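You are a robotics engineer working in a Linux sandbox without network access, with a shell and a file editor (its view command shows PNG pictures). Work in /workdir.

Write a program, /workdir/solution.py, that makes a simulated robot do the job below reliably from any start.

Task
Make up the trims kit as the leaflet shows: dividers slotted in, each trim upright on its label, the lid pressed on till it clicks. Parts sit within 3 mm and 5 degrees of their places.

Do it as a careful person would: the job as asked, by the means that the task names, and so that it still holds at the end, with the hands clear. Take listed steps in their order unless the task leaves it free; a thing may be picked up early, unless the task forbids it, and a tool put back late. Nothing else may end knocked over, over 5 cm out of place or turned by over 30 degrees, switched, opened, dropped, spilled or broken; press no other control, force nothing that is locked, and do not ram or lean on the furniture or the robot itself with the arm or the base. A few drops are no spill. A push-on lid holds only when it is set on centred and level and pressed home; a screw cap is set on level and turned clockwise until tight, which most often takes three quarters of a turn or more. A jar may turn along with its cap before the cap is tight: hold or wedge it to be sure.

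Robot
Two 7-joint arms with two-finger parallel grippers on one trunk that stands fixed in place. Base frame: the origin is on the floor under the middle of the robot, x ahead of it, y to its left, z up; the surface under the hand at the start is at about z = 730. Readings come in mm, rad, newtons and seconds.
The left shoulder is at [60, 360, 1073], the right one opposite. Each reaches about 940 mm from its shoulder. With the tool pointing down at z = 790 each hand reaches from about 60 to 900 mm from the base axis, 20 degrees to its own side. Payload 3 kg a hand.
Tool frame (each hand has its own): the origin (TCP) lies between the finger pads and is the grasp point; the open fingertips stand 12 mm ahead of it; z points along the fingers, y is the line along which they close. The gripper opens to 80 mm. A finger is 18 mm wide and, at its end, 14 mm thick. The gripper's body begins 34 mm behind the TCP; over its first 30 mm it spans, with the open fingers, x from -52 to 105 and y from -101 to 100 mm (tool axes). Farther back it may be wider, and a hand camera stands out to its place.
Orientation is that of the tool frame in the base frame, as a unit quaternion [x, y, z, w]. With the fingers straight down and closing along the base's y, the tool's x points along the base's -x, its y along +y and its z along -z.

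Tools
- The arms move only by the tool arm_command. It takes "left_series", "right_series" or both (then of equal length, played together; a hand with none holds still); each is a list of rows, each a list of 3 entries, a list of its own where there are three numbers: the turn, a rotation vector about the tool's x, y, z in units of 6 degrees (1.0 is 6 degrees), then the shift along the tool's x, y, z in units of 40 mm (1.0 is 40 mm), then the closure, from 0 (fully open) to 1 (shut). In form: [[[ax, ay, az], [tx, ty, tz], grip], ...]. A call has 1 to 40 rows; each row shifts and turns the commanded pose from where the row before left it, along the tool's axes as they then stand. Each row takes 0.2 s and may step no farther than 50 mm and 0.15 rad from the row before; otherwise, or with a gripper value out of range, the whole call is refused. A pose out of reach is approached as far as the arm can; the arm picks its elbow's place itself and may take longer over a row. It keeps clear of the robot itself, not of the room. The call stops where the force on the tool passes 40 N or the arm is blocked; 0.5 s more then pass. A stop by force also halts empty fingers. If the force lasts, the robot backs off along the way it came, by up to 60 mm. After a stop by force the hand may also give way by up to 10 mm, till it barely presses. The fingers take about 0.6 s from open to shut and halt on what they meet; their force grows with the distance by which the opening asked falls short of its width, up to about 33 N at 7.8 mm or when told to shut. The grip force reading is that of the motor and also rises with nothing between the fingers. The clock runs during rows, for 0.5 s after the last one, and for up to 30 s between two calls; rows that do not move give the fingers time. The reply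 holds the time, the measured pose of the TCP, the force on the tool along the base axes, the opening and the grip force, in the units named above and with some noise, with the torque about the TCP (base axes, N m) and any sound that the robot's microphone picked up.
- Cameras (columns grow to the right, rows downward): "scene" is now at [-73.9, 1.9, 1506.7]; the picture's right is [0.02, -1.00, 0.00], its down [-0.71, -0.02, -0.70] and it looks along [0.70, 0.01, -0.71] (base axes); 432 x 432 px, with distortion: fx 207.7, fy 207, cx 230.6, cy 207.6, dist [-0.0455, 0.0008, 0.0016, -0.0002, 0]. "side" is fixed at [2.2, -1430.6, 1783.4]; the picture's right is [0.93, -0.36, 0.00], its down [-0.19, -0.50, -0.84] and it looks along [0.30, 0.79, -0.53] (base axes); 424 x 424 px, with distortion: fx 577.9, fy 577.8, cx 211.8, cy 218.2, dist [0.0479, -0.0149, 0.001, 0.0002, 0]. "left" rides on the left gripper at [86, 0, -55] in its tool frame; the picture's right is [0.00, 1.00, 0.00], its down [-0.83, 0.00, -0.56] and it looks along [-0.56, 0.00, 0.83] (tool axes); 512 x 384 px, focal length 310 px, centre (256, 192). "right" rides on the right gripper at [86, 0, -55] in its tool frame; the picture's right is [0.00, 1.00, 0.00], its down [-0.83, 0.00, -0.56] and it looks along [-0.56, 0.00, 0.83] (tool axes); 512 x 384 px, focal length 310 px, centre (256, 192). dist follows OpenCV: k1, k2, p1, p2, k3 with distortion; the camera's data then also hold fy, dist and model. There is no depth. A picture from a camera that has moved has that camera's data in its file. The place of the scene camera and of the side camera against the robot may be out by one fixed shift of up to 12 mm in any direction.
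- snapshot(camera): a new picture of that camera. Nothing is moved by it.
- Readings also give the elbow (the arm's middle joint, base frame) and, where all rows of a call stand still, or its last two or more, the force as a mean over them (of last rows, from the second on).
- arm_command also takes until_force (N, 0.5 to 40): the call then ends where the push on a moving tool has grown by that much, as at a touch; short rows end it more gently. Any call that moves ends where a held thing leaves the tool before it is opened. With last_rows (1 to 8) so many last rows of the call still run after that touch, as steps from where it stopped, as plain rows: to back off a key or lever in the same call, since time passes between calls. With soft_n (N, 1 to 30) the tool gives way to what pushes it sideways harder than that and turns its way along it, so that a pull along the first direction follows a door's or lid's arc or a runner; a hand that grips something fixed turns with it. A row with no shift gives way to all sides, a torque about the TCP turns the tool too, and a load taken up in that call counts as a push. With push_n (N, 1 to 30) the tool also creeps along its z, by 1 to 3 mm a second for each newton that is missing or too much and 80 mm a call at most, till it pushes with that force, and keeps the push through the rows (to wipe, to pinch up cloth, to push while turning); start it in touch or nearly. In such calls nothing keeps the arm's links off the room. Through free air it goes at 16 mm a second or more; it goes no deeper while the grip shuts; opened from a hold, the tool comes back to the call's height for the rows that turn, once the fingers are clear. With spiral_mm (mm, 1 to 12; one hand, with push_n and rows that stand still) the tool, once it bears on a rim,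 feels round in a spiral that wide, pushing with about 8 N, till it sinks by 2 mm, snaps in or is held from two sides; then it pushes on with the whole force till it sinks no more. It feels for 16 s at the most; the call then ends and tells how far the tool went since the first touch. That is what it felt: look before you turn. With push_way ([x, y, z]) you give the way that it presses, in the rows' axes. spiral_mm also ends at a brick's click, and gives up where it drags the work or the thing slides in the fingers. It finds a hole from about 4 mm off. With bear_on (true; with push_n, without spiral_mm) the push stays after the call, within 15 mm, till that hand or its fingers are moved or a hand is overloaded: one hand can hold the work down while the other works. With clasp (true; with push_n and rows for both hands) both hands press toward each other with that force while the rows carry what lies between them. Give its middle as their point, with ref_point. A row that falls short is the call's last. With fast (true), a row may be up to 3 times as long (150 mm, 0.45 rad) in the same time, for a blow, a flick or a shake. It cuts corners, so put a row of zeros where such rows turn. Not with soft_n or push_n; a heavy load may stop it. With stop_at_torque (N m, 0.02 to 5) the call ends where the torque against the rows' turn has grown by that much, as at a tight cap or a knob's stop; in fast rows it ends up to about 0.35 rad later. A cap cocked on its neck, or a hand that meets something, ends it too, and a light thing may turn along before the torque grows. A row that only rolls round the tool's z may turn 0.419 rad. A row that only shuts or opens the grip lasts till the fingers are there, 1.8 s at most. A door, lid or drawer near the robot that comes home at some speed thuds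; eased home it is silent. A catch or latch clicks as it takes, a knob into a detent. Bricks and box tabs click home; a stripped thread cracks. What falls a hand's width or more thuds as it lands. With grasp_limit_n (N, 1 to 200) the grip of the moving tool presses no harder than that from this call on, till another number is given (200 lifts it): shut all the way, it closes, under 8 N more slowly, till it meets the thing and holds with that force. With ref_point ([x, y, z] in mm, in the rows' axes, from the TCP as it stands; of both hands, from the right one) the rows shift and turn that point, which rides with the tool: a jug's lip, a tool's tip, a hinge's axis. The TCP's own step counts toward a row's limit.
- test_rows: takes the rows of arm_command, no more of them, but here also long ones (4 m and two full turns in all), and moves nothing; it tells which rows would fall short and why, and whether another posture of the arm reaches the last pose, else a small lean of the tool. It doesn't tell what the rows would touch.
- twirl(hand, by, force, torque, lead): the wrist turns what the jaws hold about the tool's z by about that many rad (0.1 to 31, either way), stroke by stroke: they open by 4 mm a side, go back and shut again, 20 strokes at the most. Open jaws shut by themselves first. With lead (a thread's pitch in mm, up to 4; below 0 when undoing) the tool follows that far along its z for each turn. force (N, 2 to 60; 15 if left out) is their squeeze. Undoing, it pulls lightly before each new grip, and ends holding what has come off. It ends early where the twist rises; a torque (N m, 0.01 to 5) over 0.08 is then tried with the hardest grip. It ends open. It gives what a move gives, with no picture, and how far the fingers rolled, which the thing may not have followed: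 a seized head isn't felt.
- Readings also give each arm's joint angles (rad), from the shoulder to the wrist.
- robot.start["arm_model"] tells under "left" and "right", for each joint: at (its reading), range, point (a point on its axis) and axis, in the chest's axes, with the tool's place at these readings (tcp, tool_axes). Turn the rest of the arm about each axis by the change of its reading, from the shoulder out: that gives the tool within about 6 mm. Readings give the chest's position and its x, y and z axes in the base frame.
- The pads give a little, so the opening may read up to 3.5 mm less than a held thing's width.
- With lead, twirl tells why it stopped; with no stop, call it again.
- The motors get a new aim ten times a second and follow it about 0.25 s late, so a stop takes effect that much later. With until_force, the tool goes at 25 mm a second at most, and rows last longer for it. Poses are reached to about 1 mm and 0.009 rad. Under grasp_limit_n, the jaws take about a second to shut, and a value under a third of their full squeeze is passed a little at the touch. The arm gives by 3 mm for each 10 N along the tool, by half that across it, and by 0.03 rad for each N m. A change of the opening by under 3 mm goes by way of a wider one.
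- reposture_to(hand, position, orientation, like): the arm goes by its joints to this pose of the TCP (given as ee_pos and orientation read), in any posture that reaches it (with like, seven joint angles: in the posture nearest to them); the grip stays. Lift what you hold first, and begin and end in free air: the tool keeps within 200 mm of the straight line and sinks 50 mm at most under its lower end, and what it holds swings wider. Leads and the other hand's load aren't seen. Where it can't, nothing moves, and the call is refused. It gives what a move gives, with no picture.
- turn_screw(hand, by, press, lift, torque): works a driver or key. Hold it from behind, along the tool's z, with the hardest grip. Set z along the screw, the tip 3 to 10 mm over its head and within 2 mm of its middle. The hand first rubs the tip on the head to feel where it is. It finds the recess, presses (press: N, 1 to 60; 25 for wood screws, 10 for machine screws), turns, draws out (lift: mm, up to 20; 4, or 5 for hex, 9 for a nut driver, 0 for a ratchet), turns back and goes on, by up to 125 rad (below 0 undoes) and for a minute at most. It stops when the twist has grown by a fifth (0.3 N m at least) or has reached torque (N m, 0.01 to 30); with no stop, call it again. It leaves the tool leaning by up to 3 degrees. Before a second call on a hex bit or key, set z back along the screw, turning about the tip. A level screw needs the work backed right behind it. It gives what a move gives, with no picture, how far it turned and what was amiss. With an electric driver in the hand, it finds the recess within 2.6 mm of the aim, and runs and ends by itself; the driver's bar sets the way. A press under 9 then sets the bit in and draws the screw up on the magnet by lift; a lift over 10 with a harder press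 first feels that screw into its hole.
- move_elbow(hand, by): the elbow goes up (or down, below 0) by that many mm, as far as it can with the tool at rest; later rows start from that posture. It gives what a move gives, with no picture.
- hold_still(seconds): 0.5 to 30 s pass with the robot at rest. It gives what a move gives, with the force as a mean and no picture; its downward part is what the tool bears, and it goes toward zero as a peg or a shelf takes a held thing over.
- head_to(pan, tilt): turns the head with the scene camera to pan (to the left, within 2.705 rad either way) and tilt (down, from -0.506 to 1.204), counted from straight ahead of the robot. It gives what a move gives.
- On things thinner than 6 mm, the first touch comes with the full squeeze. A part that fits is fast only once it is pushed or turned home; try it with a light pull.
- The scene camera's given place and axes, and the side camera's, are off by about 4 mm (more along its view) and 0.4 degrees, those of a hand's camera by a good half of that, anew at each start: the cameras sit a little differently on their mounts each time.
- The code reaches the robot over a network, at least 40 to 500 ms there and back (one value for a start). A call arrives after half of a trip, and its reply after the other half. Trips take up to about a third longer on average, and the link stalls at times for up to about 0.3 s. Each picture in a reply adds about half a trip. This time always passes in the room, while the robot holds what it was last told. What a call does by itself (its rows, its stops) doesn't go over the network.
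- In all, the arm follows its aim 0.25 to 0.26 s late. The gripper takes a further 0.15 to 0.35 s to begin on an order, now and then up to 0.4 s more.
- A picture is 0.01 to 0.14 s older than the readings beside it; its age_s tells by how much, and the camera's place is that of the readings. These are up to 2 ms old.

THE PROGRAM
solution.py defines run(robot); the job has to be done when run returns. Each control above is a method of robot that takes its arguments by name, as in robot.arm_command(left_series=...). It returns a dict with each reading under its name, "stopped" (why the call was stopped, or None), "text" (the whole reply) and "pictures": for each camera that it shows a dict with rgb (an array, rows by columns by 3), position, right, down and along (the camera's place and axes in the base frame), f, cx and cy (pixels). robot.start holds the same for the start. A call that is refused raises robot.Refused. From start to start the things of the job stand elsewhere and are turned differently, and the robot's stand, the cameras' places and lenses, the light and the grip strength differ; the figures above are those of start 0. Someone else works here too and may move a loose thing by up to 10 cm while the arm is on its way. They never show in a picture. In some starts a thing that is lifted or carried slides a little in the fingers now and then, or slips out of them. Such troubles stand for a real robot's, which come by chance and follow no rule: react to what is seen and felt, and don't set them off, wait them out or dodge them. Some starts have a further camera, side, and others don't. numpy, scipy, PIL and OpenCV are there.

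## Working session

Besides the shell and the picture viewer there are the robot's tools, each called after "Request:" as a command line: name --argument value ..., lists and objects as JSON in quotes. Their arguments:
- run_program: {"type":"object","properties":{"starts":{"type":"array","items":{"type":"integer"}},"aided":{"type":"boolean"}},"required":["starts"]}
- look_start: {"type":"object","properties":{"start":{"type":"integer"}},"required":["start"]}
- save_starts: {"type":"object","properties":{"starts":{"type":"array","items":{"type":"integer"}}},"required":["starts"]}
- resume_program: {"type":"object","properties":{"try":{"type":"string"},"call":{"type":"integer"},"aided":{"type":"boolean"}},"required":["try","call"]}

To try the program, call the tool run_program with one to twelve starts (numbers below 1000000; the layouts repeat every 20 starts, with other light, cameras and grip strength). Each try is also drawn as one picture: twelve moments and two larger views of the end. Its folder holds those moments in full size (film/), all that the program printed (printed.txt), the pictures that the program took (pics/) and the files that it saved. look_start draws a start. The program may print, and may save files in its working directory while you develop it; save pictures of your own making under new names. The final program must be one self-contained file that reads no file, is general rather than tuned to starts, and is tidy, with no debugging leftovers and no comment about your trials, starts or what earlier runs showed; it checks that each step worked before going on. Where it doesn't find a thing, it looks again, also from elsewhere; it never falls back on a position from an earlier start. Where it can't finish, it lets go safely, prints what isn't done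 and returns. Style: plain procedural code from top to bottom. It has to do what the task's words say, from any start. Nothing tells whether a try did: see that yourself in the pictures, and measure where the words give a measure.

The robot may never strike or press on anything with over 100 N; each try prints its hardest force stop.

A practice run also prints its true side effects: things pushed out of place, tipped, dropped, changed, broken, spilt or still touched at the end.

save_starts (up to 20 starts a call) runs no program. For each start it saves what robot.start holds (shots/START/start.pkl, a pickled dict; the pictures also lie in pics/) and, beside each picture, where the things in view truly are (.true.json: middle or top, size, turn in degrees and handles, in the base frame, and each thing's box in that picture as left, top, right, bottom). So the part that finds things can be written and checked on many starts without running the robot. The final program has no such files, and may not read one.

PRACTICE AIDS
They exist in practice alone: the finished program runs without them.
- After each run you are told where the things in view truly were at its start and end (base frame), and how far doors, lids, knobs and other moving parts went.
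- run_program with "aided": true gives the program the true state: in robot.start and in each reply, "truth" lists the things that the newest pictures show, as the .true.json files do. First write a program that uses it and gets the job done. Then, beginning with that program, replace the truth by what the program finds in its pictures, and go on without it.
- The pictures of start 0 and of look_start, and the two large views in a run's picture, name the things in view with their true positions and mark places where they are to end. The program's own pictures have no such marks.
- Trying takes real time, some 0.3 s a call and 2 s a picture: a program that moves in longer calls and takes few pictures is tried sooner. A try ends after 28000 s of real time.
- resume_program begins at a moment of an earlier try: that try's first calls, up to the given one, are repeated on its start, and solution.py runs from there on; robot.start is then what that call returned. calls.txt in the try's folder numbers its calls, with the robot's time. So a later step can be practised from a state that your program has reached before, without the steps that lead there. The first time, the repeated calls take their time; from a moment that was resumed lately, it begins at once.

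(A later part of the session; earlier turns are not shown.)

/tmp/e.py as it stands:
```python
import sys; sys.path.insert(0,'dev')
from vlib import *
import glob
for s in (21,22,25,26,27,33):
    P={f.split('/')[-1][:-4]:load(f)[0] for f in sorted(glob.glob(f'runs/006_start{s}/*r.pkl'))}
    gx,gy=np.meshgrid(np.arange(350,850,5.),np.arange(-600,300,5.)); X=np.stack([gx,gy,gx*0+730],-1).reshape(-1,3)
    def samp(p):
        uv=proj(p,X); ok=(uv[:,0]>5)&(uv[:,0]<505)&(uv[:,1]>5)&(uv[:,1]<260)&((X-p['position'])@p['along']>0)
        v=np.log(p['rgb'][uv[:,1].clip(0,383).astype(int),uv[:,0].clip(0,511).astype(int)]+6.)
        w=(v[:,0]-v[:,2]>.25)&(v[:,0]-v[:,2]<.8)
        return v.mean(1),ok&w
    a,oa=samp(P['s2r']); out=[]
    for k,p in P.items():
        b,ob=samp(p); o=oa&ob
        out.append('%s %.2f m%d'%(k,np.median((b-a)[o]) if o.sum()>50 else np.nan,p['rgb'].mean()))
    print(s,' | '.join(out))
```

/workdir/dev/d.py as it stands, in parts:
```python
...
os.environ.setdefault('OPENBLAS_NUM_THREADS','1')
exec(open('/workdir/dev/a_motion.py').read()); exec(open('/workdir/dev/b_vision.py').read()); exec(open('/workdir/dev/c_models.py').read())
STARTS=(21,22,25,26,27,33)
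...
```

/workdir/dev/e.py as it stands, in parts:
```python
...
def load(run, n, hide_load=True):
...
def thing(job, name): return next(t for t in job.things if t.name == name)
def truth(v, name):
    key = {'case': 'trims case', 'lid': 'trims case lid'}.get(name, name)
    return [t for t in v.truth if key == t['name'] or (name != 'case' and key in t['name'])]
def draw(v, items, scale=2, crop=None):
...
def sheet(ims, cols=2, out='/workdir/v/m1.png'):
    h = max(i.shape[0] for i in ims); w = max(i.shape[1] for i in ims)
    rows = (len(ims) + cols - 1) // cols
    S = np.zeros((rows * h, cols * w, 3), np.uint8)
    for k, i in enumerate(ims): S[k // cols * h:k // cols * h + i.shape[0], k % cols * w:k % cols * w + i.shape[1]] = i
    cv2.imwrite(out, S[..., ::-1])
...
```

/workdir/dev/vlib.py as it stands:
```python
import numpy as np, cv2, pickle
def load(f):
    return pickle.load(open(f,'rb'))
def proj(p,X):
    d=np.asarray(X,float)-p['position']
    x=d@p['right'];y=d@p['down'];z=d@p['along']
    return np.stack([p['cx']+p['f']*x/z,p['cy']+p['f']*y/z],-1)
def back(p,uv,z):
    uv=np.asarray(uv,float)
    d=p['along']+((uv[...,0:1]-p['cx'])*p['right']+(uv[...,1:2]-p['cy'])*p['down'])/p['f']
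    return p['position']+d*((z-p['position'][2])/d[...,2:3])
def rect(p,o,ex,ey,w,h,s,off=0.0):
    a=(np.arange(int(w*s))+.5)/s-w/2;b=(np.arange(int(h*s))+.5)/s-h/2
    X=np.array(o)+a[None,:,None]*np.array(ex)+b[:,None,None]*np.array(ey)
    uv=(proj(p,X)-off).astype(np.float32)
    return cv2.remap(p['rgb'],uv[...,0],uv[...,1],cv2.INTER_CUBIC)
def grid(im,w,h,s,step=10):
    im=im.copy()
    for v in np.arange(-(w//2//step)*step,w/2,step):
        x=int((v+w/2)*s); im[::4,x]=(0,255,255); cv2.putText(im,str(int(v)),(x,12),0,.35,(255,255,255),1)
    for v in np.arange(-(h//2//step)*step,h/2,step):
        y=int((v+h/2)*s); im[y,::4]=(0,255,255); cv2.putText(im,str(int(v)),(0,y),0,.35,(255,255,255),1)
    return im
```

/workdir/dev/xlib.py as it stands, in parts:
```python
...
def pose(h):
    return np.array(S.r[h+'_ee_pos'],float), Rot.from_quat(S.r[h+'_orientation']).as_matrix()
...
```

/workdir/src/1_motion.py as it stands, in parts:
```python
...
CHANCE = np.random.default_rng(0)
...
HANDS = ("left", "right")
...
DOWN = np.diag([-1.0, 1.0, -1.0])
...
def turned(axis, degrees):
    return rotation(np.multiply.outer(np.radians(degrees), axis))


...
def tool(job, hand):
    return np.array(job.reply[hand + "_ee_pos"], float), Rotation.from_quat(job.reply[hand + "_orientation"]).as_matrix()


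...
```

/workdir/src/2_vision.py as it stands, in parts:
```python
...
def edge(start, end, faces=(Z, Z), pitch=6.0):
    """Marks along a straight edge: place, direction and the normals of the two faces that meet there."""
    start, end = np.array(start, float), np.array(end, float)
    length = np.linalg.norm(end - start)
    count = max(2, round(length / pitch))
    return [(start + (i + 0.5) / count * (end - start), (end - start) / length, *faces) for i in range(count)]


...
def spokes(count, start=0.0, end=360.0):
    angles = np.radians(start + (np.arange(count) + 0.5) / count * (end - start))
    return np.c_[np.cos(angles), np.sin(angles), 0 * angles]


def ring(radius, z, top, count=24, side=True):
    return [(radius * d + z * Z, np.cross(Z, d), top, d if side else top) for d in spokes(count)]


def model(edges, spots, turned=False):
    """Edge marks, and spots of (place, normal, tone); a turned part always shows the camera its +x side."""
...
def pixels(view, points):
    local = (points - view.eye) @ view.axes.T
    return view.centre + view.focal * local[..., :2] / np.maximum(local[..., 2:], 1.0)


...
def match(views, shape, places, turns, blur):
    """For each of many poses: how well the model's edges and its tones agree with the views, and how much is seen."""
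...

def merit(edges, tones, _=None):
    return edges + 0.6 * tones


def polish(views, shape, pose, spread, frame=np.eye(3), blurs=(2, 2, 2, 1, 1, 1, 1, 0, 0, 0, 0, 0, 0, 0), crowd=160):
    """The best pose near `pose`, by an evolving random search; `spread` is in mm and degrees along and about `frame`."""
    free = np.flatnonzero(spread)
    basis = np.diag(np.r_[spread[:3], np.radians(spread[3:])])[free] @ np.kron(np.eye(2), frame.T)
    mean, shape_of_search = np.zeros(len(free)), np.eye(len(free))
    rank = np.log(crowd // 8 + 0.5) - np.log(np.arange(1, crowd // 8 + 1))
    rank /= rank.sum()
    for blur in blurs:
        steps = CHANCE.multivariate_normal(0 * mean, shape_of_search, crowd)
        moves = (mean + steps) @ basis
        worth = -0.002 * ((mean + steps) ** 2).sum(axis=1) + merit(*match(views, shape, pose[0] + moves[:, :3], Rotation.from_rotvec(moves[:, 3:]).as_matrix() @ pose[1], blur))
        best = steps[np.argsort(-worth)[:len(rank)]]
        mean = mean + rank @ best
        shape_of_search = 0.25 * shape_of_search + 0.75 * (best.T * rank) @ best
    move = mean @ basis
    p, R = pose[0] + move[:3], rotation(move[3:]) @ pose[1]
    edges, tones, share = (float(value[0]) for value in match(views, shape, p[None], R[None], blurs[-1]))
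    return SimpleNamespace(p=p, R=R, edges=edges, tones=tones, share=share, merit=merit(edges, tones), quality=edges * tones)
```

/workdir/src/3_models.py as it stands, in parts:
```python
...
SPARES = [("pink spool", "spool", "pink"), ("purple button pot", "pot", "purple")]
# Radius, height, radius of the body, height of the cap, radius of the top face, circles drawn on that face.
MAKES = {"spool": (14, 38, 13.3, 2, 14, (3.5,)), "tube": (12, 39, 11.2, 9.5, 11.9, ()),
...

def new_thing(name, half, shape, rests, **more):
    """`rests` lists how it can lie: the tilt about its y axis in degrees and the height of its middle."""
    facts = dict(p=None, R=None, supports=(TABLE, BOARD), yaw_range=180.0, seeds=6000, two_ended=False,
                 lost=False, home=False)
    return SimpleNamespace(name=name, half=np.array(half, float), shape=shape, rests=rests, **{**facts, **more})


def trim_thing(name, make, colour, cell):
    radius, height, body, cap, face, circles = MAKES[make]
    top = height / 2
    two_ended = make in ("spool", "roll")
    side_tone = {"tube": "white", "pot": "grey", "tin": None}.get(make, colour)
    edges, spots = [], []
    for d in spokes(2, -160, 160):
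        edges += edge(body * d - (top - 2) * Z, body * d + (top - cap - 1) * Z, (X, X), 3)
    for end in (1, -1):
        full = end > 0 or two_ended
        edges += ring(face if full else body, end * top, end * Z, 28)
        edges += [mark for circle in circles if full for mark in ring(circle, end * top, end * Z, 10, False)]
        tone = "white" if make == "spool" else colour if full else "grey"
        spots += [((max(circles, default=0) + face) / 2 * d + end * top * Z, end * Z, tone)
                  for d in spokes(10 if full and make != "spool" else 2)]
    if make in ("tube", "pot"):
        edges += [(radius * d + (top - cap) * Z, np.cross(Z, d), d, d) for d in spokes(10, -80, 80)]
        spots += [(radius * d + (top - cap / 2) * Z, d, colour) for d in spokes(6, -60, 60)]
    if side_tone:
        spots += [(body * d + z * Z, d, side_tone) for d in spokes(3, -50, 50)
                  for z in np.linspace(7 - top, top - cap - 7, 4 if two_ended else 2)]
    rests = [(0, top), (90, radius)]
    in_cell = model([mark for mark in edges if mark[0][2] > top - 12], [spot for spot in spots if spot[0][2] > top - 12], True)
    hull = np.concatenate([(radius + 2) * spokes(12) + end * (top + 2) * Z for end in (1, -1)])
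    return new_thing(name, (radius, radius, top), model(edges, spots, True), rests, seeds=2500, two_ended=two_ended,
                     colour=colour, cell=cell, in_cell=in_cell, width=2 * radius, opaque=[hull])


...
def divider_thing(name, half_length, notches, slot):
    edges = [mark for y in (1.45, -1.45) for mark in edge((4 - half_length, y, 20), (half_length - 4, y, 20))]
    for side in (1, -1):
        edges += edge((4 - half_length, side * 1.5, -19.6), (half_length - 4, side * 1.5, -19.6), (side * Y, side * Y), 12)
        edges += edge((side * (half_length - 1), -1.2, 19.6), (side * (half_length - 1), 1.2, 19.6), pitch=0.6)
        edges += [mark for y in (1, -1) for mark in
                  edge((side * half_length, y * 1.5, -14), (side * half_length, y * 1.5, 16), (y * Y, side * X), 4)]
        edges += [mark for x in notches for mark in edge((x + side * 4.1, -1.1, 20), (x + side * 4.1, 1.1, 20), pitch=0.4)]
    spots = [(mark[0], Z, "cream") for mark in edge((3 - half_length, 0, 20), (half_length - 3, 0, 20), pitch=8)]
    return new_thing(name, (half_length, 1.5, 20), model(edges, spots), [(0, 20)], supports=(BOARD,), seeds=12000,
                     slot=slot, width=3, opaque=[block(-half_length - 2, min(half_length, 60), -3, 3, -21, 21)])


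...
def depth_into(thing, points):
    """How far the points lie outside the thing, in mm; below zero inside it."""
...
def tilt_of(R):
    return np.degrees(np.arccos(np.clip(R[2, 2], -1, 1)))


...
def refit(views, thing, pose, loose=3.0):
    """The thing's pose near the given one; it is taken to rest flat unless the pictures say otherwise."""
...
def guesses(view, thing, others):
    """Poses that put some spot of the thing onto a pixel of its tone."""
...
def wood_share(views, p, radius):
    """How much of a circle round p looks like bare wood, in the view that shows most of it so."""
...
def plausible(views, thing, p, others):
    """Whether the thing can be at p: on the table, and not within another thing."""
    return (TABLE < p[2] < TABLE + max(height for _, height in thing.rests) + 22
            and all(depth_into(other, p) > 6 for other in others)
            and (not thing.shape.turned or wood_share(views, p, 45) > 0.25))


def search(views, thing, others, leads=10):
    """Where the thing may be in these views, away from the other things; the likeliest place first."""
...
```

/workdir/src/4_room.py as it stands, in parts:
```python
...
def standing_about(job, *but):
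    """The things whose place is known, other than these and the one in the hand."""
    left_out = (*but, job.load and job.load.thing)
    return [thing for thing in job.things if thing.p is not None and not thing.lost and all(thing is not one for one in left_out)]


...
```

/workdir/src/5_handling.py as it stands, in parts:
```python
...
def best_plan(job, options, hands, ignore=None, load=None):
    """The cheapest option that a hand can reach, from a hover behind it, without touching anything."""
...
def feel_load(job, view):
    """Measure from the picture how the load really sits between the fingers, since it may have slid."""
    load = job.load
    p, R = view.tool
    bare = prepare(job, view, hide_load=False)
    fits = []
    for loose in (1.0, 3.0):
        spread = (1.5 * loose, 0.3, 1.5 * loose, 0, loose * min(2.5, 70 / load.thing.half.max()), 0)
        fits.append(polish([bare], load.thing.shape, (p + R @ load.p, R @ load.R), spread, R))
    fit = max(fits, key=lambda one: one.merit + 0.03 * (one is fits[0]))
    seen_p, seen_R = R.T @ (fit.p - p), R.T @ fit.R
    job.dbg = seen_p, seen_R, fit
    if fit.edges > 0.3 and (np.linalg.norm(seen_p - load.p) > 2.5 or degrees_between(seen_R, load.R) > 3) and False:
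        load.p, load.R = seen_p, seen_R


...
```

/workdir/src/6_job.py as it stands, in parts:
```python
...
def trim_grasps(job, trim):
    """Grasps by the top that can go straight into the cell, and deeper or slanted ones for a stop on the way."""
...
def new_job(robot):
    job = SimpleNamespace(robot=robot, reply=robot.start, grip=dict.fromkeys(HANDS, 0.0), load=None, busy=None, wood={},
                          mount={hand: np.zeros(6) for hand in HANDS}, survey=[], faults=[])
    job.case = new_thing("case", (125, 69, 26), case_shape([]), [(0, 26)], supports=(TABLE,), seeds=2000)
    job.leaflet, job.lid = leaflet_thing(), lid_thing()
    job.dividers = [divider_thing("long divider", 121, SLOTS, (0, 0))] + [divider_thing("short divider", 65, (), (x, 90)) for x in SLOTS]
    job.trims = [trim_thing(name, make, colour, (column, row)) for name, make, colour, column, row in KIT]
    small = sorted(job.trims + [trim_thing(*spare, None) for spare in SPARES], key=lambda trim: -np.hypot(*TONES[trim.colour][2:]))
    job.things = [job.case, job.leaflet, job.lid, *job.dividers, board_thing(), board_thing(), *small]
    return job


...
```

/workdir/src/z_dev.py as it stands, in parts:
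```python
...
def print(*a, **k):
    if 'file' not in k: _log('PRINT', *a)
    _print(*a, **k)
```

View /workdir/v/m1.png

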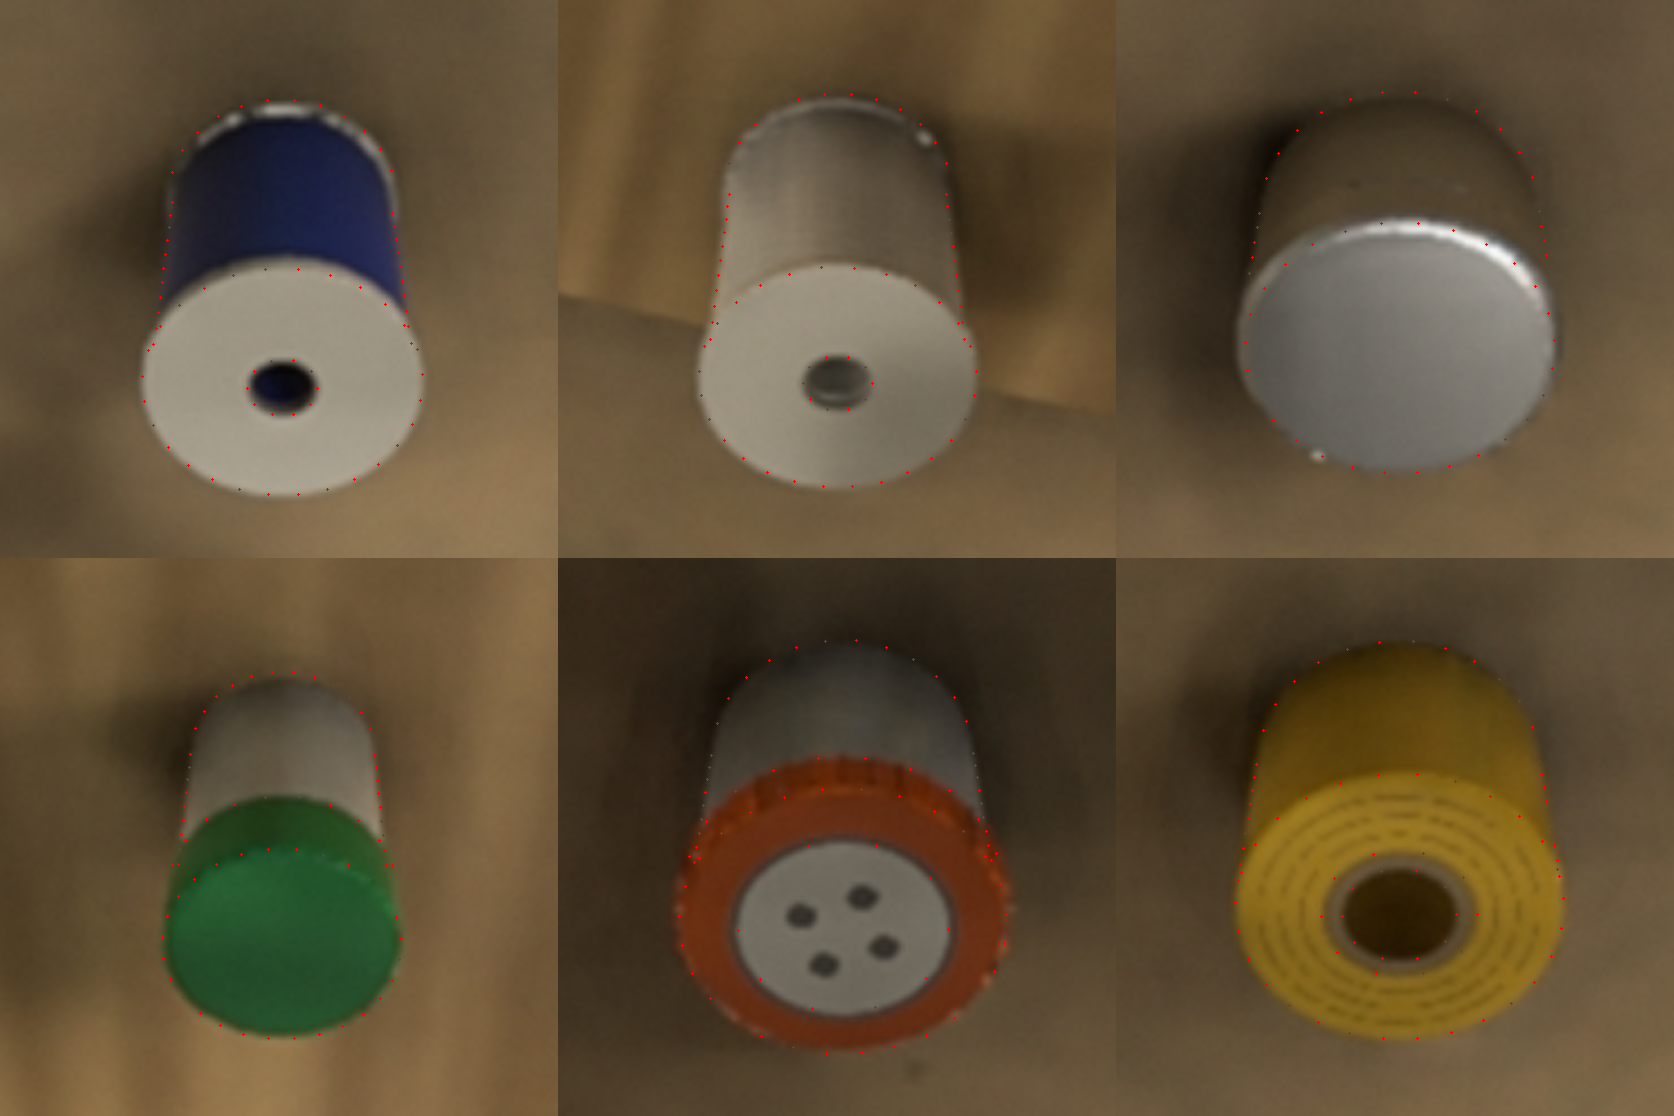

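```bash
cd /workdir && cat > /tmp/t.py <<'EOF'
import sys; sys.path.insert(0,'/workdir/dev')
from e import *
import re
# scan of (r,z) arcs for each make
log=open('runs/010_start4/log.txt').read()
items=[(m[0],int(m[1])) for m in re.findall(r'see ([a-z ]+) \[(\d+)\] True',log) if m[0] not in('case','long divider','short divider')]
seen={}
for name,n in items:
    if len(seen.setdefault(name,[]))<4: seen[name].append(n)
for name,ns in seen.items():
    acc={}
    for n in ns:
        job,v=load('010_start4',n); t=thing(job,name); tr=truth(v,name)[0]
        p=np.array(tr['centre']); base=738 if p[2]-t.half[2]>734 else 730; p[2]=base+t.half[2]
        f=polish([v],t.shape,(p,np.eye(3)),(.4,.4,0,0,0,0))
        R=t.half[0]; top=t.half[2]
        def sc(r,z,a,b):
            return match([v],model([(r*d+z*Z,np.cross(Z,d),Z,Z) for d in spokes(12,a,b)],[((0,0,0),Z,'cream')],True),f.p[None],np.eye(3)[None],0)[0][0]
        zs=np.arange(-top-3,top+3,.2)
        acc.setdefault('near z',[]).append([sc(R,z,-50,50) for z in zs])
        acc.setdefault('far z',[]).append([sc(R,z,130,230) for z in zs])
        rs=np.arange(2,R+2,.1)
        acc.setdefault('side r',[]).append([(sc(r,top-.3,65,105)+sc(r,top-.3,-105,-65))/2 for r in rs])
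    print(name,'R',R,'top',top)
    for k,a in acc.items():
        r=np.mean(a,0); xs=rs if 'r' in k.split() else zs
        print('   ',k,[(float(xs[i].round(1)),float(r[i].round(2))) for i in range(1,len(r)-1) if r[i]>r[i-1] and r[i]>r[i+1] and r[i]>0.3])
# divider cross edges
for run,n,hand in (('010_start1',22,1),('010_start4',23,1),('010_start4',25,1),('010_start4',27,1),('010_start1',21,0),('010_start4',22,0),('010_start4',24,0),('010_start4',26,0)):
    job,v=load(run,n,False); p,R=v.tool
    tr=min(truth(v,'short divider'),key=lambda a:np.linalg.norm(p[:2]-a['centre'][:2])); P=np.array(tr['centre']); Q=R@DOWN@turned(Z,180)
    t=job.dividers[1]; P=polish([v],t.shape,(P,Q),(0,.5,0,0,0,0.3),Q); P,Q=P.p,P.R
    def sc(x,z): return match([v],model(edge((x,-1,z),(x,1,z),pitch=.3),[((0,0,20),Z,'cream')]),P[None],Q[None],0)[0][0]
    out=[]
    for xs,f in ((np.arange(56,70,.1),lambda x:sc(x,20)),(np.arange(-26,20,.2),lambda z:sc(65,z)),(np.arange(-70,-56,.1),lambda x:sc(x,20))):
        r=np.array([f(x) for x in xs]); out.append([(float(xs[i].round(1)),float(r[i].round(2))) for i in range(1,len(r)-1) if r[i]>r[i-1] and r[i]>r[i+1] and r[i]>0.12])
    print(run,n,Q.T@(v.eye-P),out)
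EOF
python3 /tmp/t.py
```

```text
needle tube R 12.0 top 19.5
    near z [(-16.3, 0.76), (10.1, 1.16), (19.3, 0.71)]
    far z [(18.9, 1.14)]
    side r [(11.8, 1.01)]
blue spool R 14.0 top 19.0
    near z [(-18.6, 0.46), (-14.4, 0.83), (16.8, 1.0)]
    far z [(19.2, 1.22)]
    side r [(3.2, 1.07), (14.2, 1.19)]
red spool R 14.0 top 19.0
    near z [(-14.2, 0.39), (16.8, 1.1)]
    far z [(19.0, 0.97)]
    side r [(3.2, 0.87), (14.1, 0.87)]
white spool R 14.0 top 19.0
    near z [(-18.4, 0.82), (-14.8, 0.53), (18.4, 1.1)]
    far z [(19.2, 1.15)]
    side r [(3.3, 0.99), (14.2, 1.17)]
press stud tin R 17.0 top 14.0
    near z [(-12.6, 0.67), (-7.8, 0.4), (13.2, 0.5), (15.4, 0.8)]
    far z [(12.8, 0.81)]
    side r [(15.9, 0.54), (17.1, 0.82)]
orange button pot R 17.0 top 18.0
    near z [(-14.2, 0.79), (11.8, 0.97), (20.2, 0.34)]
    far z [(10.8, 0.68), (17.4, 0.93)]
    side r [(11.0, 0.82), (11.9, 0.7), (17.5, 0.81)]
size label roll R 17.0 top 15.0
    near z [(-14.8, 0.82), (-6.8, 0.33), (14.8, 0.91)]
    far z [(0.8, 0.38), (3.4, 0.4), (15.0, 1.07)]
    side r [(5.8, 0.96), (8.0, 0.96), (11.8, 0.37), (17.1, 1.04)]
elastic roll R 17.0 top 15.0
    near z [(-14.4, 1.28), (15.6, 0.77)]
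    far z [(0.4, 0.35), (3.4, 0.4), (14.6, 1.3)]
    side r [(5.7, 1.04), (8.0, 1.08), (11.7, 0.41), (12.8, 0.41), (14.0, 0.34), (15.1, 0.36), (17.0, 1.05)]
010_start1 22 [79.2 -0.1 70.2] [[(61.3, 0.97), (66.2, 0.53)], [(-17.8, 1.26), (15.6, 0.63)], []]
010_start4 23 [71.  -0.2 72.5] [[(61.6, 0.61), (65.8, 0.75), (67.7, 0.75), (68.4, 0.13)], [(-22.2, 0.87), (11.2, 0.87)], []]
010_start4 25 [70.6 -0.1 72.1] [[(60.8, 0.77), (65.1, 1.0), (65.7, 0.13), (67.3, 0.95)], [(-16.0, 1.34), (0.4, 0.14), (11.8, 0.19), (19.0, 1.0)], []]
010_start4 27 [71.7 -0.2 71.4] [[(61.1, 0.71), (65.5, 1.17), (67.9, 0.85), (69.2, 0.85)], [(-19.8, 1.21), (-0.6, 0.14), (5.2, 0.14), (5.6, 0.14), (6.2, 0.14), (16.0, 1.24)], []]
010_start1 21 [ 73.1  -0.8 127.4] [[(65.5, 0.64), (67.3, 0.54)], [(-22.8, 0.76), (-21.8, 0.78), (10.2, 0.67), (11.0, 0.68), (11.4, 0.68), (11.8, 0.68), (12.4, 0.68), (13.0, 0.68), (13.6, 0.68)], [(-61.8, 1.26)]]
010_start4 22 [ 69.2  -1.3 126. ] [[(61.2, 0.29)], [], [(-67.0, 0.48), (-62.1, 1.16)]]
010_start4 24 [ 68.2   0.2 125.1] [[(61.3, 0.47)], [], [(-62.7, 1.05)]]
010_start4 26 [ 65.6   0.2 127.2] [[], [], [(-62.4, 1.08)]]
```

```bash
cd /workdir && cat > dev/sub.py <<'EOF'
def sub(f, a, b, n=1):
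    import glob
    f = glob.glob('/workdir/src/%s*' % f)[0]
    s = open(f).read(); assert s.count(a) >= 1, (f, a); assert n == 0 or s.count(a) == n, (f, a, s.count(a)); open(f, 'w').write(s.replace(a, b))
def between(f, a, b, new):
    import glob
    f = glob.glob('/workdir/src/%s*' % f)[0]
    s = open(f).read(); i = s.index(a); j = s.index(b, i + 1) if b else len(s); open(f, 'w').write(s[:i] + new + s[j:])
EOF
python3 - <<'EOF'
import sys; sys.path.insert(0,'dev')
from sub import *
between('3', '# Radius, height, radius of the body', '\n\ndef new_thing', '''# Radius, height, height of the cap, radii of the foot, the body and the top face, and circles drawn on that face.
MAKES = {"spool": (14, 38, 2.1, 14, 13.3, 14.1, (3.2,)), "tube": (12, 39, 9.4, 10.3, 11.2, 11.8, ()),
         "pot": (17, 36, 6.2, 14.7, 16.2, 17, (11,)), "roll": (17, 30, 0, 17, 17, 17, (5.8, 8)),
         "tin": (17, 28, 8.9, 16.1, 16.7, 15.9, ())}
''')
sub('3', "radius, height, body, cap, face, circles = MAKES[make]", "radius, height, cap, foot, body, face, circles = MAKES[make]")
sub('3', "edges += ring(face if full else body, end * top, end * Z, 28)", "edges += ring(face if full else foot, end * top, end * Z, 28)")
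sub('3', """    if make in ("tube", "pot"):
        edges += [(radius * d""", """        if make == "spool":
            edges += [(radius * d + end * (top - cap) * Z, np.cross(Z, d), end * Z, end * Z) for d in spokes(10, -65, 65)]
            edges += [(12.8 * d + end * (top - cap) * Z, np.cross(Z, d), -end * Z, -end * Z) for d in spokes(6, -60, 60)]
    if make == "tin":
        edges += ring(radius, top - 1, Z, 28)
    if make in ("tube", "pot"):
        edges += [(radius * d""")
sub('3', """        edges += edge((side * (half_length - 1), -1.2, 19.6), (side * (half_length - 1), 1.2, 19.6), pitch=0.6)
""", """        for x, z, face, pitch in ((half_length - 3.2, 20, Z, 0.3), (half_length, 17, side * X, 0.5), (half_length, -17, side * X, 0.5)):
            edges += edge((side * x, -1.1, z), (side * x, 1.1, z), (face, face), pitch)
""")
sub('3', "y * 1.5, 16), (y * Y, side * X), 4)]", "y * 1.5, 16), (y * Y, y * Y), 4)]")
EOF
cat > dev/close.py <<'EOF'
"""Bias of close fits and in-hand fits against the truth, from run logs."""
import sys; sys.path.insert(0,'/workdir/dev')
from e import *
import re, collections
res=collections.defaultdict(list)
only=[a for a in sys.argv[1:] if not a[0].isdigit()]
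for run in [a for a in sys.argv[1:] if a[0].isdigit()]:
    log=open(f'/workdir/runs/{run}/log.txt').read()
    count=collections.Counter()
    for name,n in re.findall(r'see ([a-z ]+) \[(\d+)\] True',log):
        count[name]+=1
        if name=='case' or count[name]>4 or (only and not any(o in name for o in only)): continue
        job,v=load(run,int(n)); ts=[t for t in job.things if t.name==name and not t.home]
        t=min(ts,key=lambda t:np.linalg.norm(t.p[:2]-v.tool[0][:2])); tr=min(truth(v,name),key=lambda a:np.linalg.norm(t.p-a['centre'])); p=np.array(tr['centre'])
        g=refit([v],t,(p+np.r_[CHANCE.normal(0,1,2),t.p[2]-p[2] if len(t.supports)==1 else 0],t.R if not t.shape.turned or tr['tilt']>3 else np.eye(3)))
        res['rest '+name].append('%s t%.0f/%d e%.2f'%(v.tool[1].T@(g.p-p),tilt_of(g.R),tr['tilt'],g.edges))
    count=collections.Counter()
    for n in re.findall(r'inhand (\d+)',log):
        job,v=load(run,int(n),False); L=job.load; name=L.thing.name; count[name]+=1
        if count[name]>4 or (only and not any(o in name for o in only)): continue
        p,R=v.tool; tr=min(truth(v,name),key=lambda a:np.linalg.norm(p-a['centre']))
        feel_load(job,v); sp,sR,fit=job.dbg
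        res['hand '+name].append('%s t%.0f/%d e%.2f'%(sp-R.T@(tr['centre']-p),tilt_of(R@sR),tr['tilt'],fit.edges))
for k in sorted(res): print(k,' | '.join(res[k]))
EOF
python3 dev/close.py 010_start4 010_start1
```

```text
hand blue spool [ 0.5 -0.2 -0.3] t1/0 e0.95 | [ 0.1  0.1 -0.6] t6/6 e0.78 | [-0.2 -0.5 -0.6] t1/0 e0.77 | [-1.  -0.4 -0.4] t5/4 e0.78
hand elastic roll [-0.8 -0.5  0.7] t0/1 e0.84
hand long divider [ 0.1 -0.2  1.6] t1/0 e0.55 | [ 0.8 -0.1 -0.1] t0/0 e0.70 | [-0.3 -0.   0.7] t0/0 e0.62
hand needle tube [ 0.5 -0.5  0.4] t1/1 e0.90
hand orange button pot [ 0.6  0.1 -1. ] t3/1 e0.59
hand press stud tin [ 0.6 -0.1 -0.5] t0/0 e0.81 | [ 0.3 -0.2 -0.5] t0/0 e0.86 | [-0.4 -0.3 -0.7] t2/0 e0.73 | [-0.2  0.3 -0.5] t3/4 e0.73
hand red spool [ 0.2  0.3 -0.2] t0/0 e0.75 | [ 0.3 -0.4 -0.3] t0/0 e0.74 | [-3.5 -0.9  0.9] t1/0 e0.79 | [-3.6 -0.2  1.3] t4/5 e0.79
hand short divider [ 7.8  0.2 -1.8] t1/0 e0.73 | [11.   0.6 -2.8] t0/0 e0.69 | [ 5.  -0.2  0.9] t3/0 e0.85 | [13.3 -0.3 -2.7] t1/0 e0.77 | [16.2  0.1  0. ] t3/13 e0.79 | [18.5 -0.1 -0.6] t0/21 e0.77 | [17.8 -0.4 10.2] t11/22 e0.70
hand size label roll [-0.7  0.   0.3] t0/1 e0.79
hand white spool [-0.3 -0.4 -0.5] t1/1 e0.72
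rest blue spool [-0.   0.3  0. ] t0/0 e0.78 | [-0.3 -0.1 -0. ] t0/0 e0.81 | [-0.7  0.   0. ] t0/0 e0.82 | [ 0.1  0.3 -0. ] t0/0 e0.81
rest elastic roll [-0.1 -0.   0. ] t0/0 e0.99
rest long divider [-0.2 -0.2  0. ] t0/0 e0.87 | [ 0.2 -0.1 -0. ] t0/0 e0.80
rest needle tube [-0.   0.1 -0.5] t0/0 e0.88
rest orange button pot [ 1.1  0.2 -0. ] t0/0 e0.60
rest press stud tin [ 0.6 -0.7 -1.6] t1/0 e0.76 | [0.3 0.3 0. ] t0/0 e0.65 | [-0.1 -0.3 -0. ] t0/0 e0.67
rest red spool [-1.1  0.4  0.4] t0/0 e0.49 | [-0.5  0.6 -0.9] t5/0 e0.85 | [ 0.2  0.2 -0.1] t0/0 e0.56 | [-0.7  0.5 -0. ] t0/0 e0.77
rest short divider [-0.4 -0.2  0. ] t0/0 e0.88 | [-0.6 -0.2 -0. ] t0/0 e0.95 | [-0.5 -0.4 -0. ] t0/0 e1.02 | [ 7.   0.1 -0. ] t0/0 e0.87
rest size label roll [ 0.4  0.1 -0. ] t0/0 e0.91
rest white spool [ 0.1 -0.3 -0. ] t0/0 e0.81
```

```bash
cd /workdir && python3 - <<'EOF'
import sys; sys.path.insert(0,'dev')
from sub import *
between('2', "    for blur in blurs:\n        steps", "        best = steps", '''    in_sight = match(views, shape, pose[0][None], pose[1][None], 0)[2][0]
    for blur in blurs:
        steps = CHANCE.multivariate_normal(0 * mean, shape_of_search, crowd)
        moves = (mean + steps) @ basis
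        edges, tones, share = match(views, shape, pose[0] + moves[:, :3], Rotation.from_rotvec(moves[:, 3:]).as_matrix() @ pose[1], blur)
        worth = merit(edges, tones) * np.minimum(1, share / (0.95 * in_sight + 1e-6)) - 0.002 * ((mean + steps) ** 2).sum(axis=1)
''')
sub('2', "def merit(edges, tones, _=None):", "def merit(edges, tones):")
sub('5', "(p + R @ load.p, R @ load.R), spread, R))", "(p + R @ load.p, R @ load.R), spread, R, (3, 3, 2, 2, 2, 2) + (1,) * 7))")
EOF
python3 dev/close.py 010_start4 010_start1; grep -n "red spool" runs/010_start4/log.txt | head -12 | cut -c1-140
```

```text
hand blue spool [ 0.6 -0.2 -0.3] t1/0 e0.96 | [-3.7  0.1  1.2] t5/6 e0.80 | [-0.6 -0.4 -0.4] t1/0 e0.83 | [-1.1 -0.4 -0.4] t5/4 e0.83
hand elastic roll [-0.8 -0.5  0.7] t0/1 e0.83
hand long divider [-0.1 -0.2  1.3] t0/0 e0.52 | [ 0.9 -0.1  0. ] t0/0 e0.65 | [ 0.1 -0.1  2.2] t1/0 e0.62
hand needle tube [ 0.4 -0.5  0.6] t1/1 e0.92
hand orange button pot [ 0.8  0.1 -1.2] t2/1 e0.66
hand press stud tin [ 0.6 -0.1 -0.5] t0/0 e0.83 | [ 0.4 -0.2 -0.6] t1/0 e0.87 | [-0.4 -0.4 -0.8] t2/0 e0.80 | [-0.2  0.2 -0.5] t3/4 e0.80
hand red spool [ 0.2  0.3 -0.1] t0/0 e0.71 | [ 0.5 -0.2 -0.3] t0/0 e0.71 | [-3.5 -0.7  0.9] t1/0 e0.85 | [-3.5 -0.1  1.2] t4/5 e0.86
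hand short divider [6.  0.1 3. ] t1/0 e0.68 | [6.5 0.6 3.7] t3/0 e0.64 | [ 6.4 -0.2  6.8] t7/0 e0.77 | [18.3 -0.3  7.6] t8/0 e0.68 | [16.6  0.2  8.2] t0/13 e0.76 | [19.8 -0.   7. ] t4/21 e0.73 | [19.3 -0.4 16.2] t2/22 e0.66
hand size label roll [-0.7  0.1  0.3] t0/1 e0.86
hand white spool [-0.3 -0.5 -0.5] t1/1 e0.73
rest blue spool [-0.   0.3  0. ] t0/0 e0.78 | [-0.3 -0.1 -0. ] t0/0 e0.81 | [-0.7  0.   0. ] t0/0 e0.82 | [ 0.1  0.3 -0. ] t0/0 e0.81
rest elastic roll [-0.1 -0.   0. ] t0/0 e0.99
rest long divider [-0.2 -0.2  0. ] t0/0 e0.87 | [ 0.2 -0.1 -0. ] t0/0 e0.80
rest needle tube [-0.   0.1 -0.5] t0/0 e0.88
rest orange button pot [ 1.1  0.2 -0. ] t0/0 e0.60
rest press stud tin [ 0.6 -0.7 -1.6] t1/0 e0.76 | [0.3 0.3 0. ] t0/0 e0.65 | [-0.1 -0.3 -0. ] t0/0 e0.67
rest red spool [-1.1  0.4  0.4] t0/0 e0.49 | [-0.5  0.6 -0.9] t5/0 e0.85 | [ 0.2  0.2 -0.1] t0/0 e0.56 | [-0.7  0.5 -0. ] t0/0 e0.77
rest short divider [-0.4 -0.2  0. ] t0/0 e0.88 | [-0.6 -0.2 -0. ] t0/0 e0.95 | [-0.5 -0.4 -0. ] t0/0 e1.02 | [ 0.2  0.1 -0. ] t0/0 e0.89
rest size label roll [ 0.4  0.1 -0. ] t0/0 e0.91
rest white spool [ 0.1 -0.3 -0. ] t0/0 e0.81
12:   74  see red spool [1, 2] True [788.2  18.3 757. ] tilt 0 yaw 114.9 ['e0.59 t0.65 s2.56', 'e0.84 t0.11 s1.84 x'] ERR [0.2 0.3 0. ] tilt
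206:  821  PLACE_TRIM red spool cpu 233
208:  827   see red spool [68] False [788.2  18.3 757. ] tilt 0 yaw 114.9 ['e0.48 t0.23 s0.73 x', 'e0.52 t0.27 s0.70 x', 'e0.32 t0.40 s0.72 
209:  827   FIND_AGAIN left red spool cpu 235
210:  837    see red spool [69] False [788.2  18.3 757. ] tilt 0 yaw 114.9 ['e0.96 t0.41 s0.66 x', 'e0.51 t0.40 s0.63 x'] ERR [0.2 0.3 0. ] 
211:  843    see red spool [70] False [788.2  18.3 757. ] tilt 0 yaw 114.9 ['e0.93 t0.42 s0.66 x', 'e0.46 t0.43 s0.63 x'] ERR [0.2 0.3 0. ] 
212:  852    see red spool [71] False [788.2  18.3 757. ] tilt 0 yaw 114.9 ['e0.92 t0.35 s0.66 x', 'e0.40 t0.34 s0.33 x'] ERR [0.2 0.3 0. ] 
213:  886    see red spool [72, 73] True [788.2  18.5 757. ] tilt 0 yaw 112.1 ['e0.62 t0.63 s3.20'] ERR [0.2 0.5 0. ] tilt 0 yaw -179.0
215:  897   see red spool [84] False [788.2  18.5 757. ] tilt 0 yaw 112.1 ['e0.46 t0.22 s0.73 x', 'e0.46 t0.22 s0.73 x', 'e0.17 t0.53 s0.73 
216:  897   FIND_AGAIN left red spool cpu 245
217:  908    see red spool [85] False [788.2  18.5 757. ] tilt 0 yaw 112.1 ['e0.94 t0.41 s0.66 x', 'e0.50 t0.41 s0.63 x'] ERR [0.2 0.5 0. ] 
218:  914    see red spool [86] False [788.2  18.5 757. ] tilt 0 yaw 112.1 ['e0.95 t0.43 s0.66 x', 'e0.46 t0.43 s0.62 x'] ERR [0.2 0.5 0. ] 
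```

```bash
cd /workdir && grep -n "inhand" runs/010_start4/log.txt | awk '$2>821' | head -4 | cut -c1-140; cat > /tmp/t.py <<'EOF'
import sys; sys.path.insert(0,'/workdir/dev')
from e import *
import re
ims=[]
log=open('runs/010_start4/log.txt').read()
hand=[int(n) for n in re.findall(r'inhand (\d+)',log) if int(n)>84]
for n,name in ((68,'red spool'),(69,'red spool'),(71,'red spool'),(hand[2],'red spool'),(34,'blue spool'),(23,'short divider')):
    job,v=load('010_start4',n,False); t=thing(job,name); tr=min(truth(v,name),key=lambda a:np.linalg.norm(v.tool[0]-a['centre']))
    p=np.array(tr['centre']); R=np.eye(3)
    if job.load: R=v.tool[1]@job.load.R; feel_load(job,v); f=job.dbg[2]; t=job.load.thing
    else: f=polish([v],t.shape,(p,np.eye(3)),(.5,.5,0,0,0,0))
    u=pixels(v,p)
    print(n,[(o.name,match([v],o.shape,f.p[None],f.R[None],0)[1].round(2)[0].item()) for o in job.things if 'spool' in o.name], v.tones[int(u[1])-12,int(u[0])])
    ims.append(draw(v,[(t.shape,f.p,f.R,(0,255,0))],4,(u[0]-62,u[1]-72,u[0]+62,u[1]+62) if n!=23 else (194,0,318,134)))
sheet(ims,3)
EOF
python3 /tmp/t.py
```

```text
233: 1000    inhand 103 [ 2.7 -0.   7.3] pitch 19.8 SEEN [-4.4 -0.5  1.7] -0.5 e0.76 gap 27.6 ERR [-0.1  0.5 -0.4] tilt 0 yaw -179.0
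235: 1008    inhand 104 [ 2.7 -0.   7.3] pitch 19.8 SEEN [-1.8 -0.1 -0.9] 5.3 e0.59 gap 27.6 ERR [-0.3 -0.3 -0.3] tilt 0 yaw -179.0
244: 1046    inhand 106 [ 1.1 -0.   8.1] pitch 0.0 SEEN [-2.2 -0.3  0.6] 4.1 e0.91 gap 27.6 ERR [-0.4 -1.2 -0.1] tilt 0 yaw -179.0
246: 1050    inhand 107 [ 1.1 -0.   8.1] pitch 0.0 SEEN [-2.4 -0.3  0.7] 4.0 e0.93 gap 27.6 ERR [ 0.2 -1.  -0.4] tilt 5 yaw 179.0
68 [('red spool', 0.23), ('blue spool', 0.06), ('pink spool', 0.07), ('white spool', 0.3)] [ 0.   0.  -0.1  1. ]
69 [('red spool', 0.44), ('blue spool', 0.14), ('pink spool', 0.15), ('white spool', 0.14)] [-1.1  1.1 -0.7  1. ]
71 [('red spool', 0.3), ('blue spool', 0.17), ('pink spool', 0.21), ('white spool', 0.17)] [-1.   0.8 -0.6  1. ]
106 [('red spool', 0.58), ('blue spool', 0.01), ('pink spool', 0.02), ('white spool', 0.01)] [-0.9  1.3 -0.6  1. ]
34 [('red spool', 0.02), ('blue spool', 0.51), ('pink spool', 0.02), ('white spool', 0.02)] [-0.7 -0.2  0.9  1. ]
23 [('red spool', 0.08), ('blue spool', 0.02), ('pink spool', 0.04), ('white spool', 0.2)] [ 0.1  0.  -0.2  1. ]
```

View /workdir/v/m1.png

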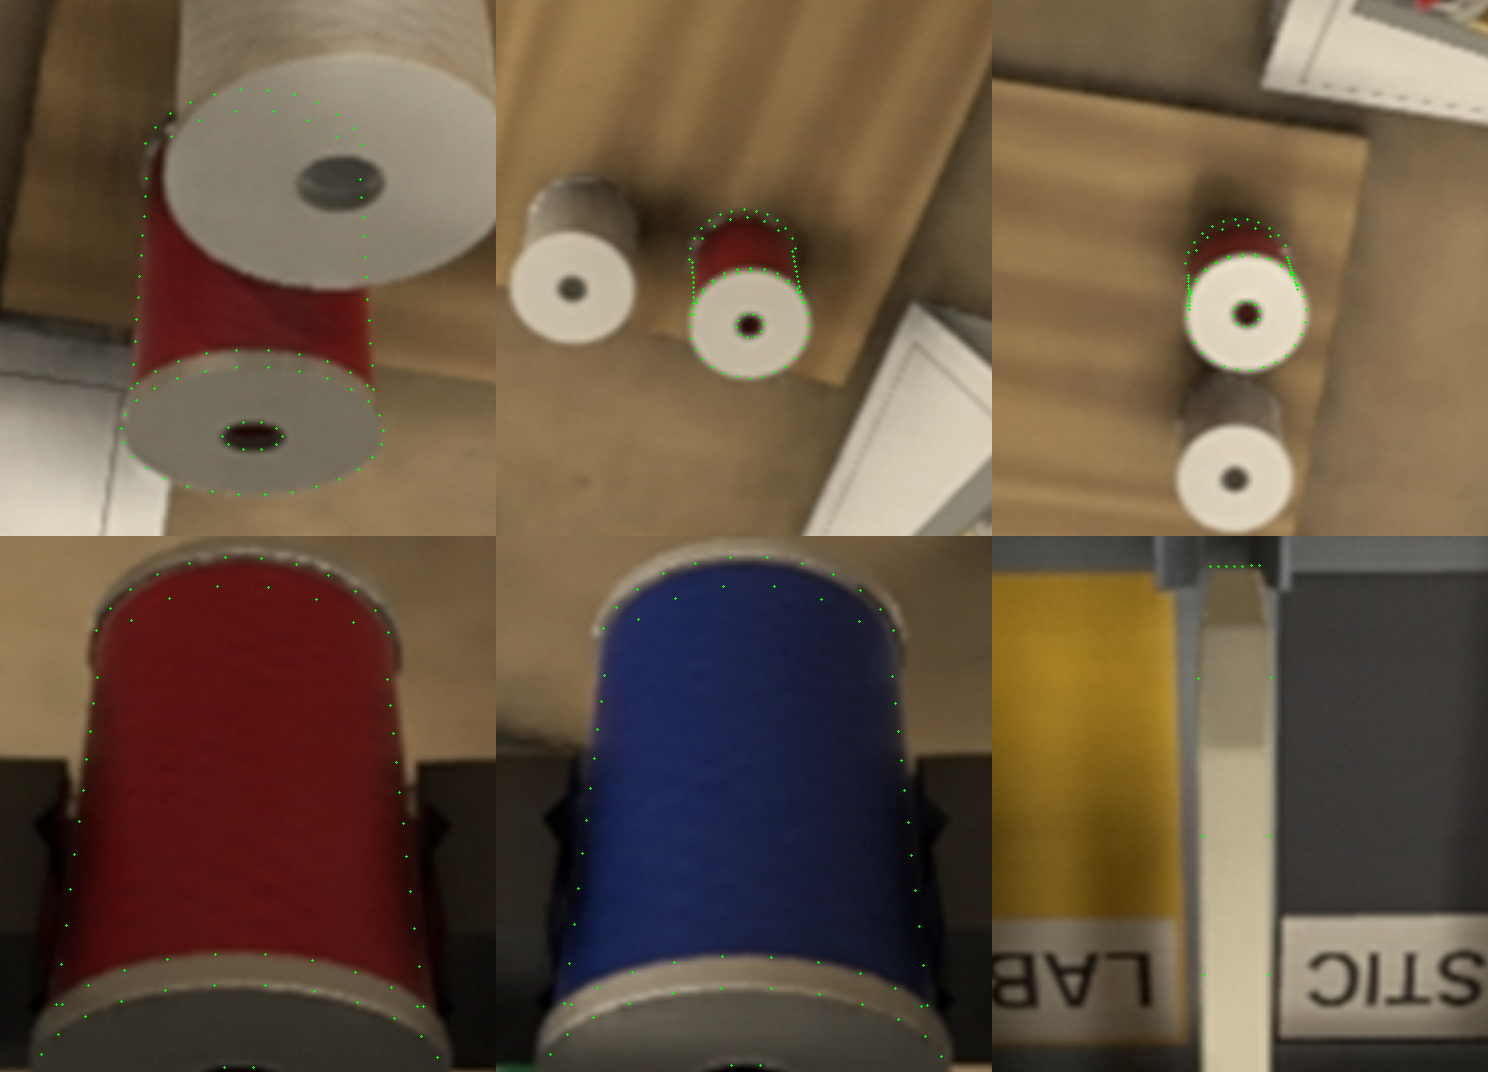

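```bash
cd /workdir && awk '$2>1620 && $2<1670' runs/010_start4/calls.txt | cut -c1-110; cat > /tmp/t.py <<'EOF'
import sys; sys.path.insert(0,'/workdir/dev')
from e import *
import time
job,v=load('010_start4',69); t=thing(job,'red spool')
others=[o for o in standing_about(job,t) if o.name!='board' and not o.home]
t0=time.process_time()
P,Q=guesses(v,t,others); print(len(P), (np.linalg.norm(P-t.p,axis=1)<6).sum(), plausible([v],t,t.p,others), [(o.name,depth_into(o,t.p).round()) for o in others if depth_into(o,t.p)<40], wood_share([v],t.p,45))
for f in search([v],t,others): print(f.p,tilt_of(f.R),f.edges,f.tones)
print(time.process_time()-t0)
t0=time.process_time(); job.reply={'right_ee_pos':[500,-200,900],'right_orientation':[0,1,0,0],'left_ee_pos':[500,200,900],'left_orientation':[0,1,0,0]}
o=trim_grasps(job,t); print(len(o),time.process_time()-t0)
arm_can=lambda *a:True
import e; e.arm_can=arm_can
t0=time.process_time(); best_plan(job,o,HANDS,t); print(time.process_time()-t0)
t0=time.process_time(); refit([v],t,(t.p,t.R)); print('refit',time.process_time()-t0)
t0=time.process_time(); refit([v],job.case,(job.case.p,job.case.R)); print('refit case',time.process_time()-t0)
EOF
python3 /tmp/t.py
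```

```text
829 1620.6 s arm_command
830 1620.9 s snapshot
831 1624.7 s test_rows
832 1628.5 s arm_command
833 1629.7 s arm_command
834 1630.1 s snapshot
835 1633.9 s test_rows
836 1635.0 s arm_command
837 1638.0 s arm_command
838 1639.0 s arm_command
839 1640.1 s arm_command
840 1641.1 s arm_command
841 1643.1 s arm_command
842 1645.3 s arm_command
843 1650.5 s arm_command
844 1650.8 s snapshot
845 1654.5 s arm_command
846 1655.6 s arm_command
847 1656.7 s arm_command
848 1657.8 s arm_command
849 1660.3 s arm_command
850 1661.3 s arm_command
851 1662.3 s arm_command
852 1663.3 s arm_command
853 1664.8 s arm_command
854 1667.4 s arm_command
855 1667.8 s snapshot
2500 8 True [('white spool', np.float64(28.0))] 0.9166667
[793.6  10.1 756.6] 27.572678614839514 0.9768850549701426 0.41703230195436
0.7121171079999999
1632 0.0462380899999999
0.8482398200000001
refit 0.0896753760000002
refit case 0.28390129600000025
```

```bash
cd /workdir && python3 - <<'EOF'
import json,glob
for s in range(20):
    T={}
    for f in glob.glob(f'shots/{s}/**/*.true.json',recursive=True):
        d=json.load(open(f)); d=d if isinstance(d,list) else d.get('things',d)
        for t in d: T[(t['name'],tuple(t['centre']))]=t
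    odd=[t for t in T.values() if t.get('tilt')]
    if odd:
        print(s,[(t['name'],t['centre'],t['tilt'],t['yaw']) for t in odd], [(t['name'][:18],t['centre'],t['yaw']) for t in T.values() if 'board' in t['name'] or t['name']=='trims case'])
EOF
python3 -c "import threadpoolctl" ; env | grep -i thread
```

```text
1 [('small red spool', [900.0, 219.0, 744.0], 90, 96.0)] [('trims case', [678.0, -40.0, 756.0], -90.0), ('trims kit parts bo', [733.0, -355.0, 740.0], -90.0)]
2 [('needle tube', [557.0, 31.0, 741.0], 88, -91.0), ('trims case lid', [879.0, -567.0, 752.0], 3, -6.0)] [('trims case', [693.0, -205.0, 756.0], 22.0), ('trims kit parts bo', [733.0, 125.0, 734.0], -90.0)]
5 [('orange button pot', [661.0, -24.0, 752.0], 19, -26.0)] [('trims case', [727.0, -210.0, 756.0], -90.0)]
6 [('elastic roll', [526.0, 285.0, 750.0], 19, -20.0), ('orange button pot', [733.0, 375.0, 752.0], 19, 86.0)] [('trims case', [428.0, -88.0, 756.0], -10.0)]
7 [('small white spool', [564.0, 47.0, 744.0], 90, 7.0)] [('trims case', [643.0, -93.0, 756.0], -82.0)]
9 [('trims case lid', [855.0, -305.0, 750.0], 3, 83.0)] [('trims case', [604.0, 42.0, 756.0], 166.0)]
10 [('trims case lid', [794.0, -430.0, 749.0], 3, -107.0)] [('trims case', [531.0, 1.0, 756.0], -19.0)]
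13 [('small white spool', [724.0, 147.0, 744.0], 90, -14.0), ('trims case lid', [814.0, -372.0, 750.0], 3, -159.0)] [('trims case', [658.0, 11.0, 756.0], -38.0)]
15 [('trims case lid', [775.0, -413.0, 752.0], 3, 100.0)] [('trims case', [458.0, -80.0, 756.0], 22.0), ('trims kit parts bo', [683.0, -355.0, 740.0], -90.0)]
16 [('size label roll', [835.0, 275.0, 751.0], 28, -107.0)] [('trims case', [486.0, -6.0, 756.0], 160.0), ('trims kit parts bo', [683.0, 325.0, 734.0], -90.0)]
17 [('trims case lid', [800.0, -472.0, 750.0], 3, 79.0)] [('trims case', [636.0, -81.0, 756.0], -91.0), ('trims kit parts bo', [673.0, 250.0, 734.0], -93.0)]
19 [('small red spool', [809.0, -2.0, 744.0], 90, 10.0)] [('trims case', [751.0, -152.0, 756.0], -117.0)]Traceback (most recent call last):
  File "<string>", line 1, in <module>
    import threadpoolctl
ModuleNotFoundError: No module named 'threadpoolctl'
```

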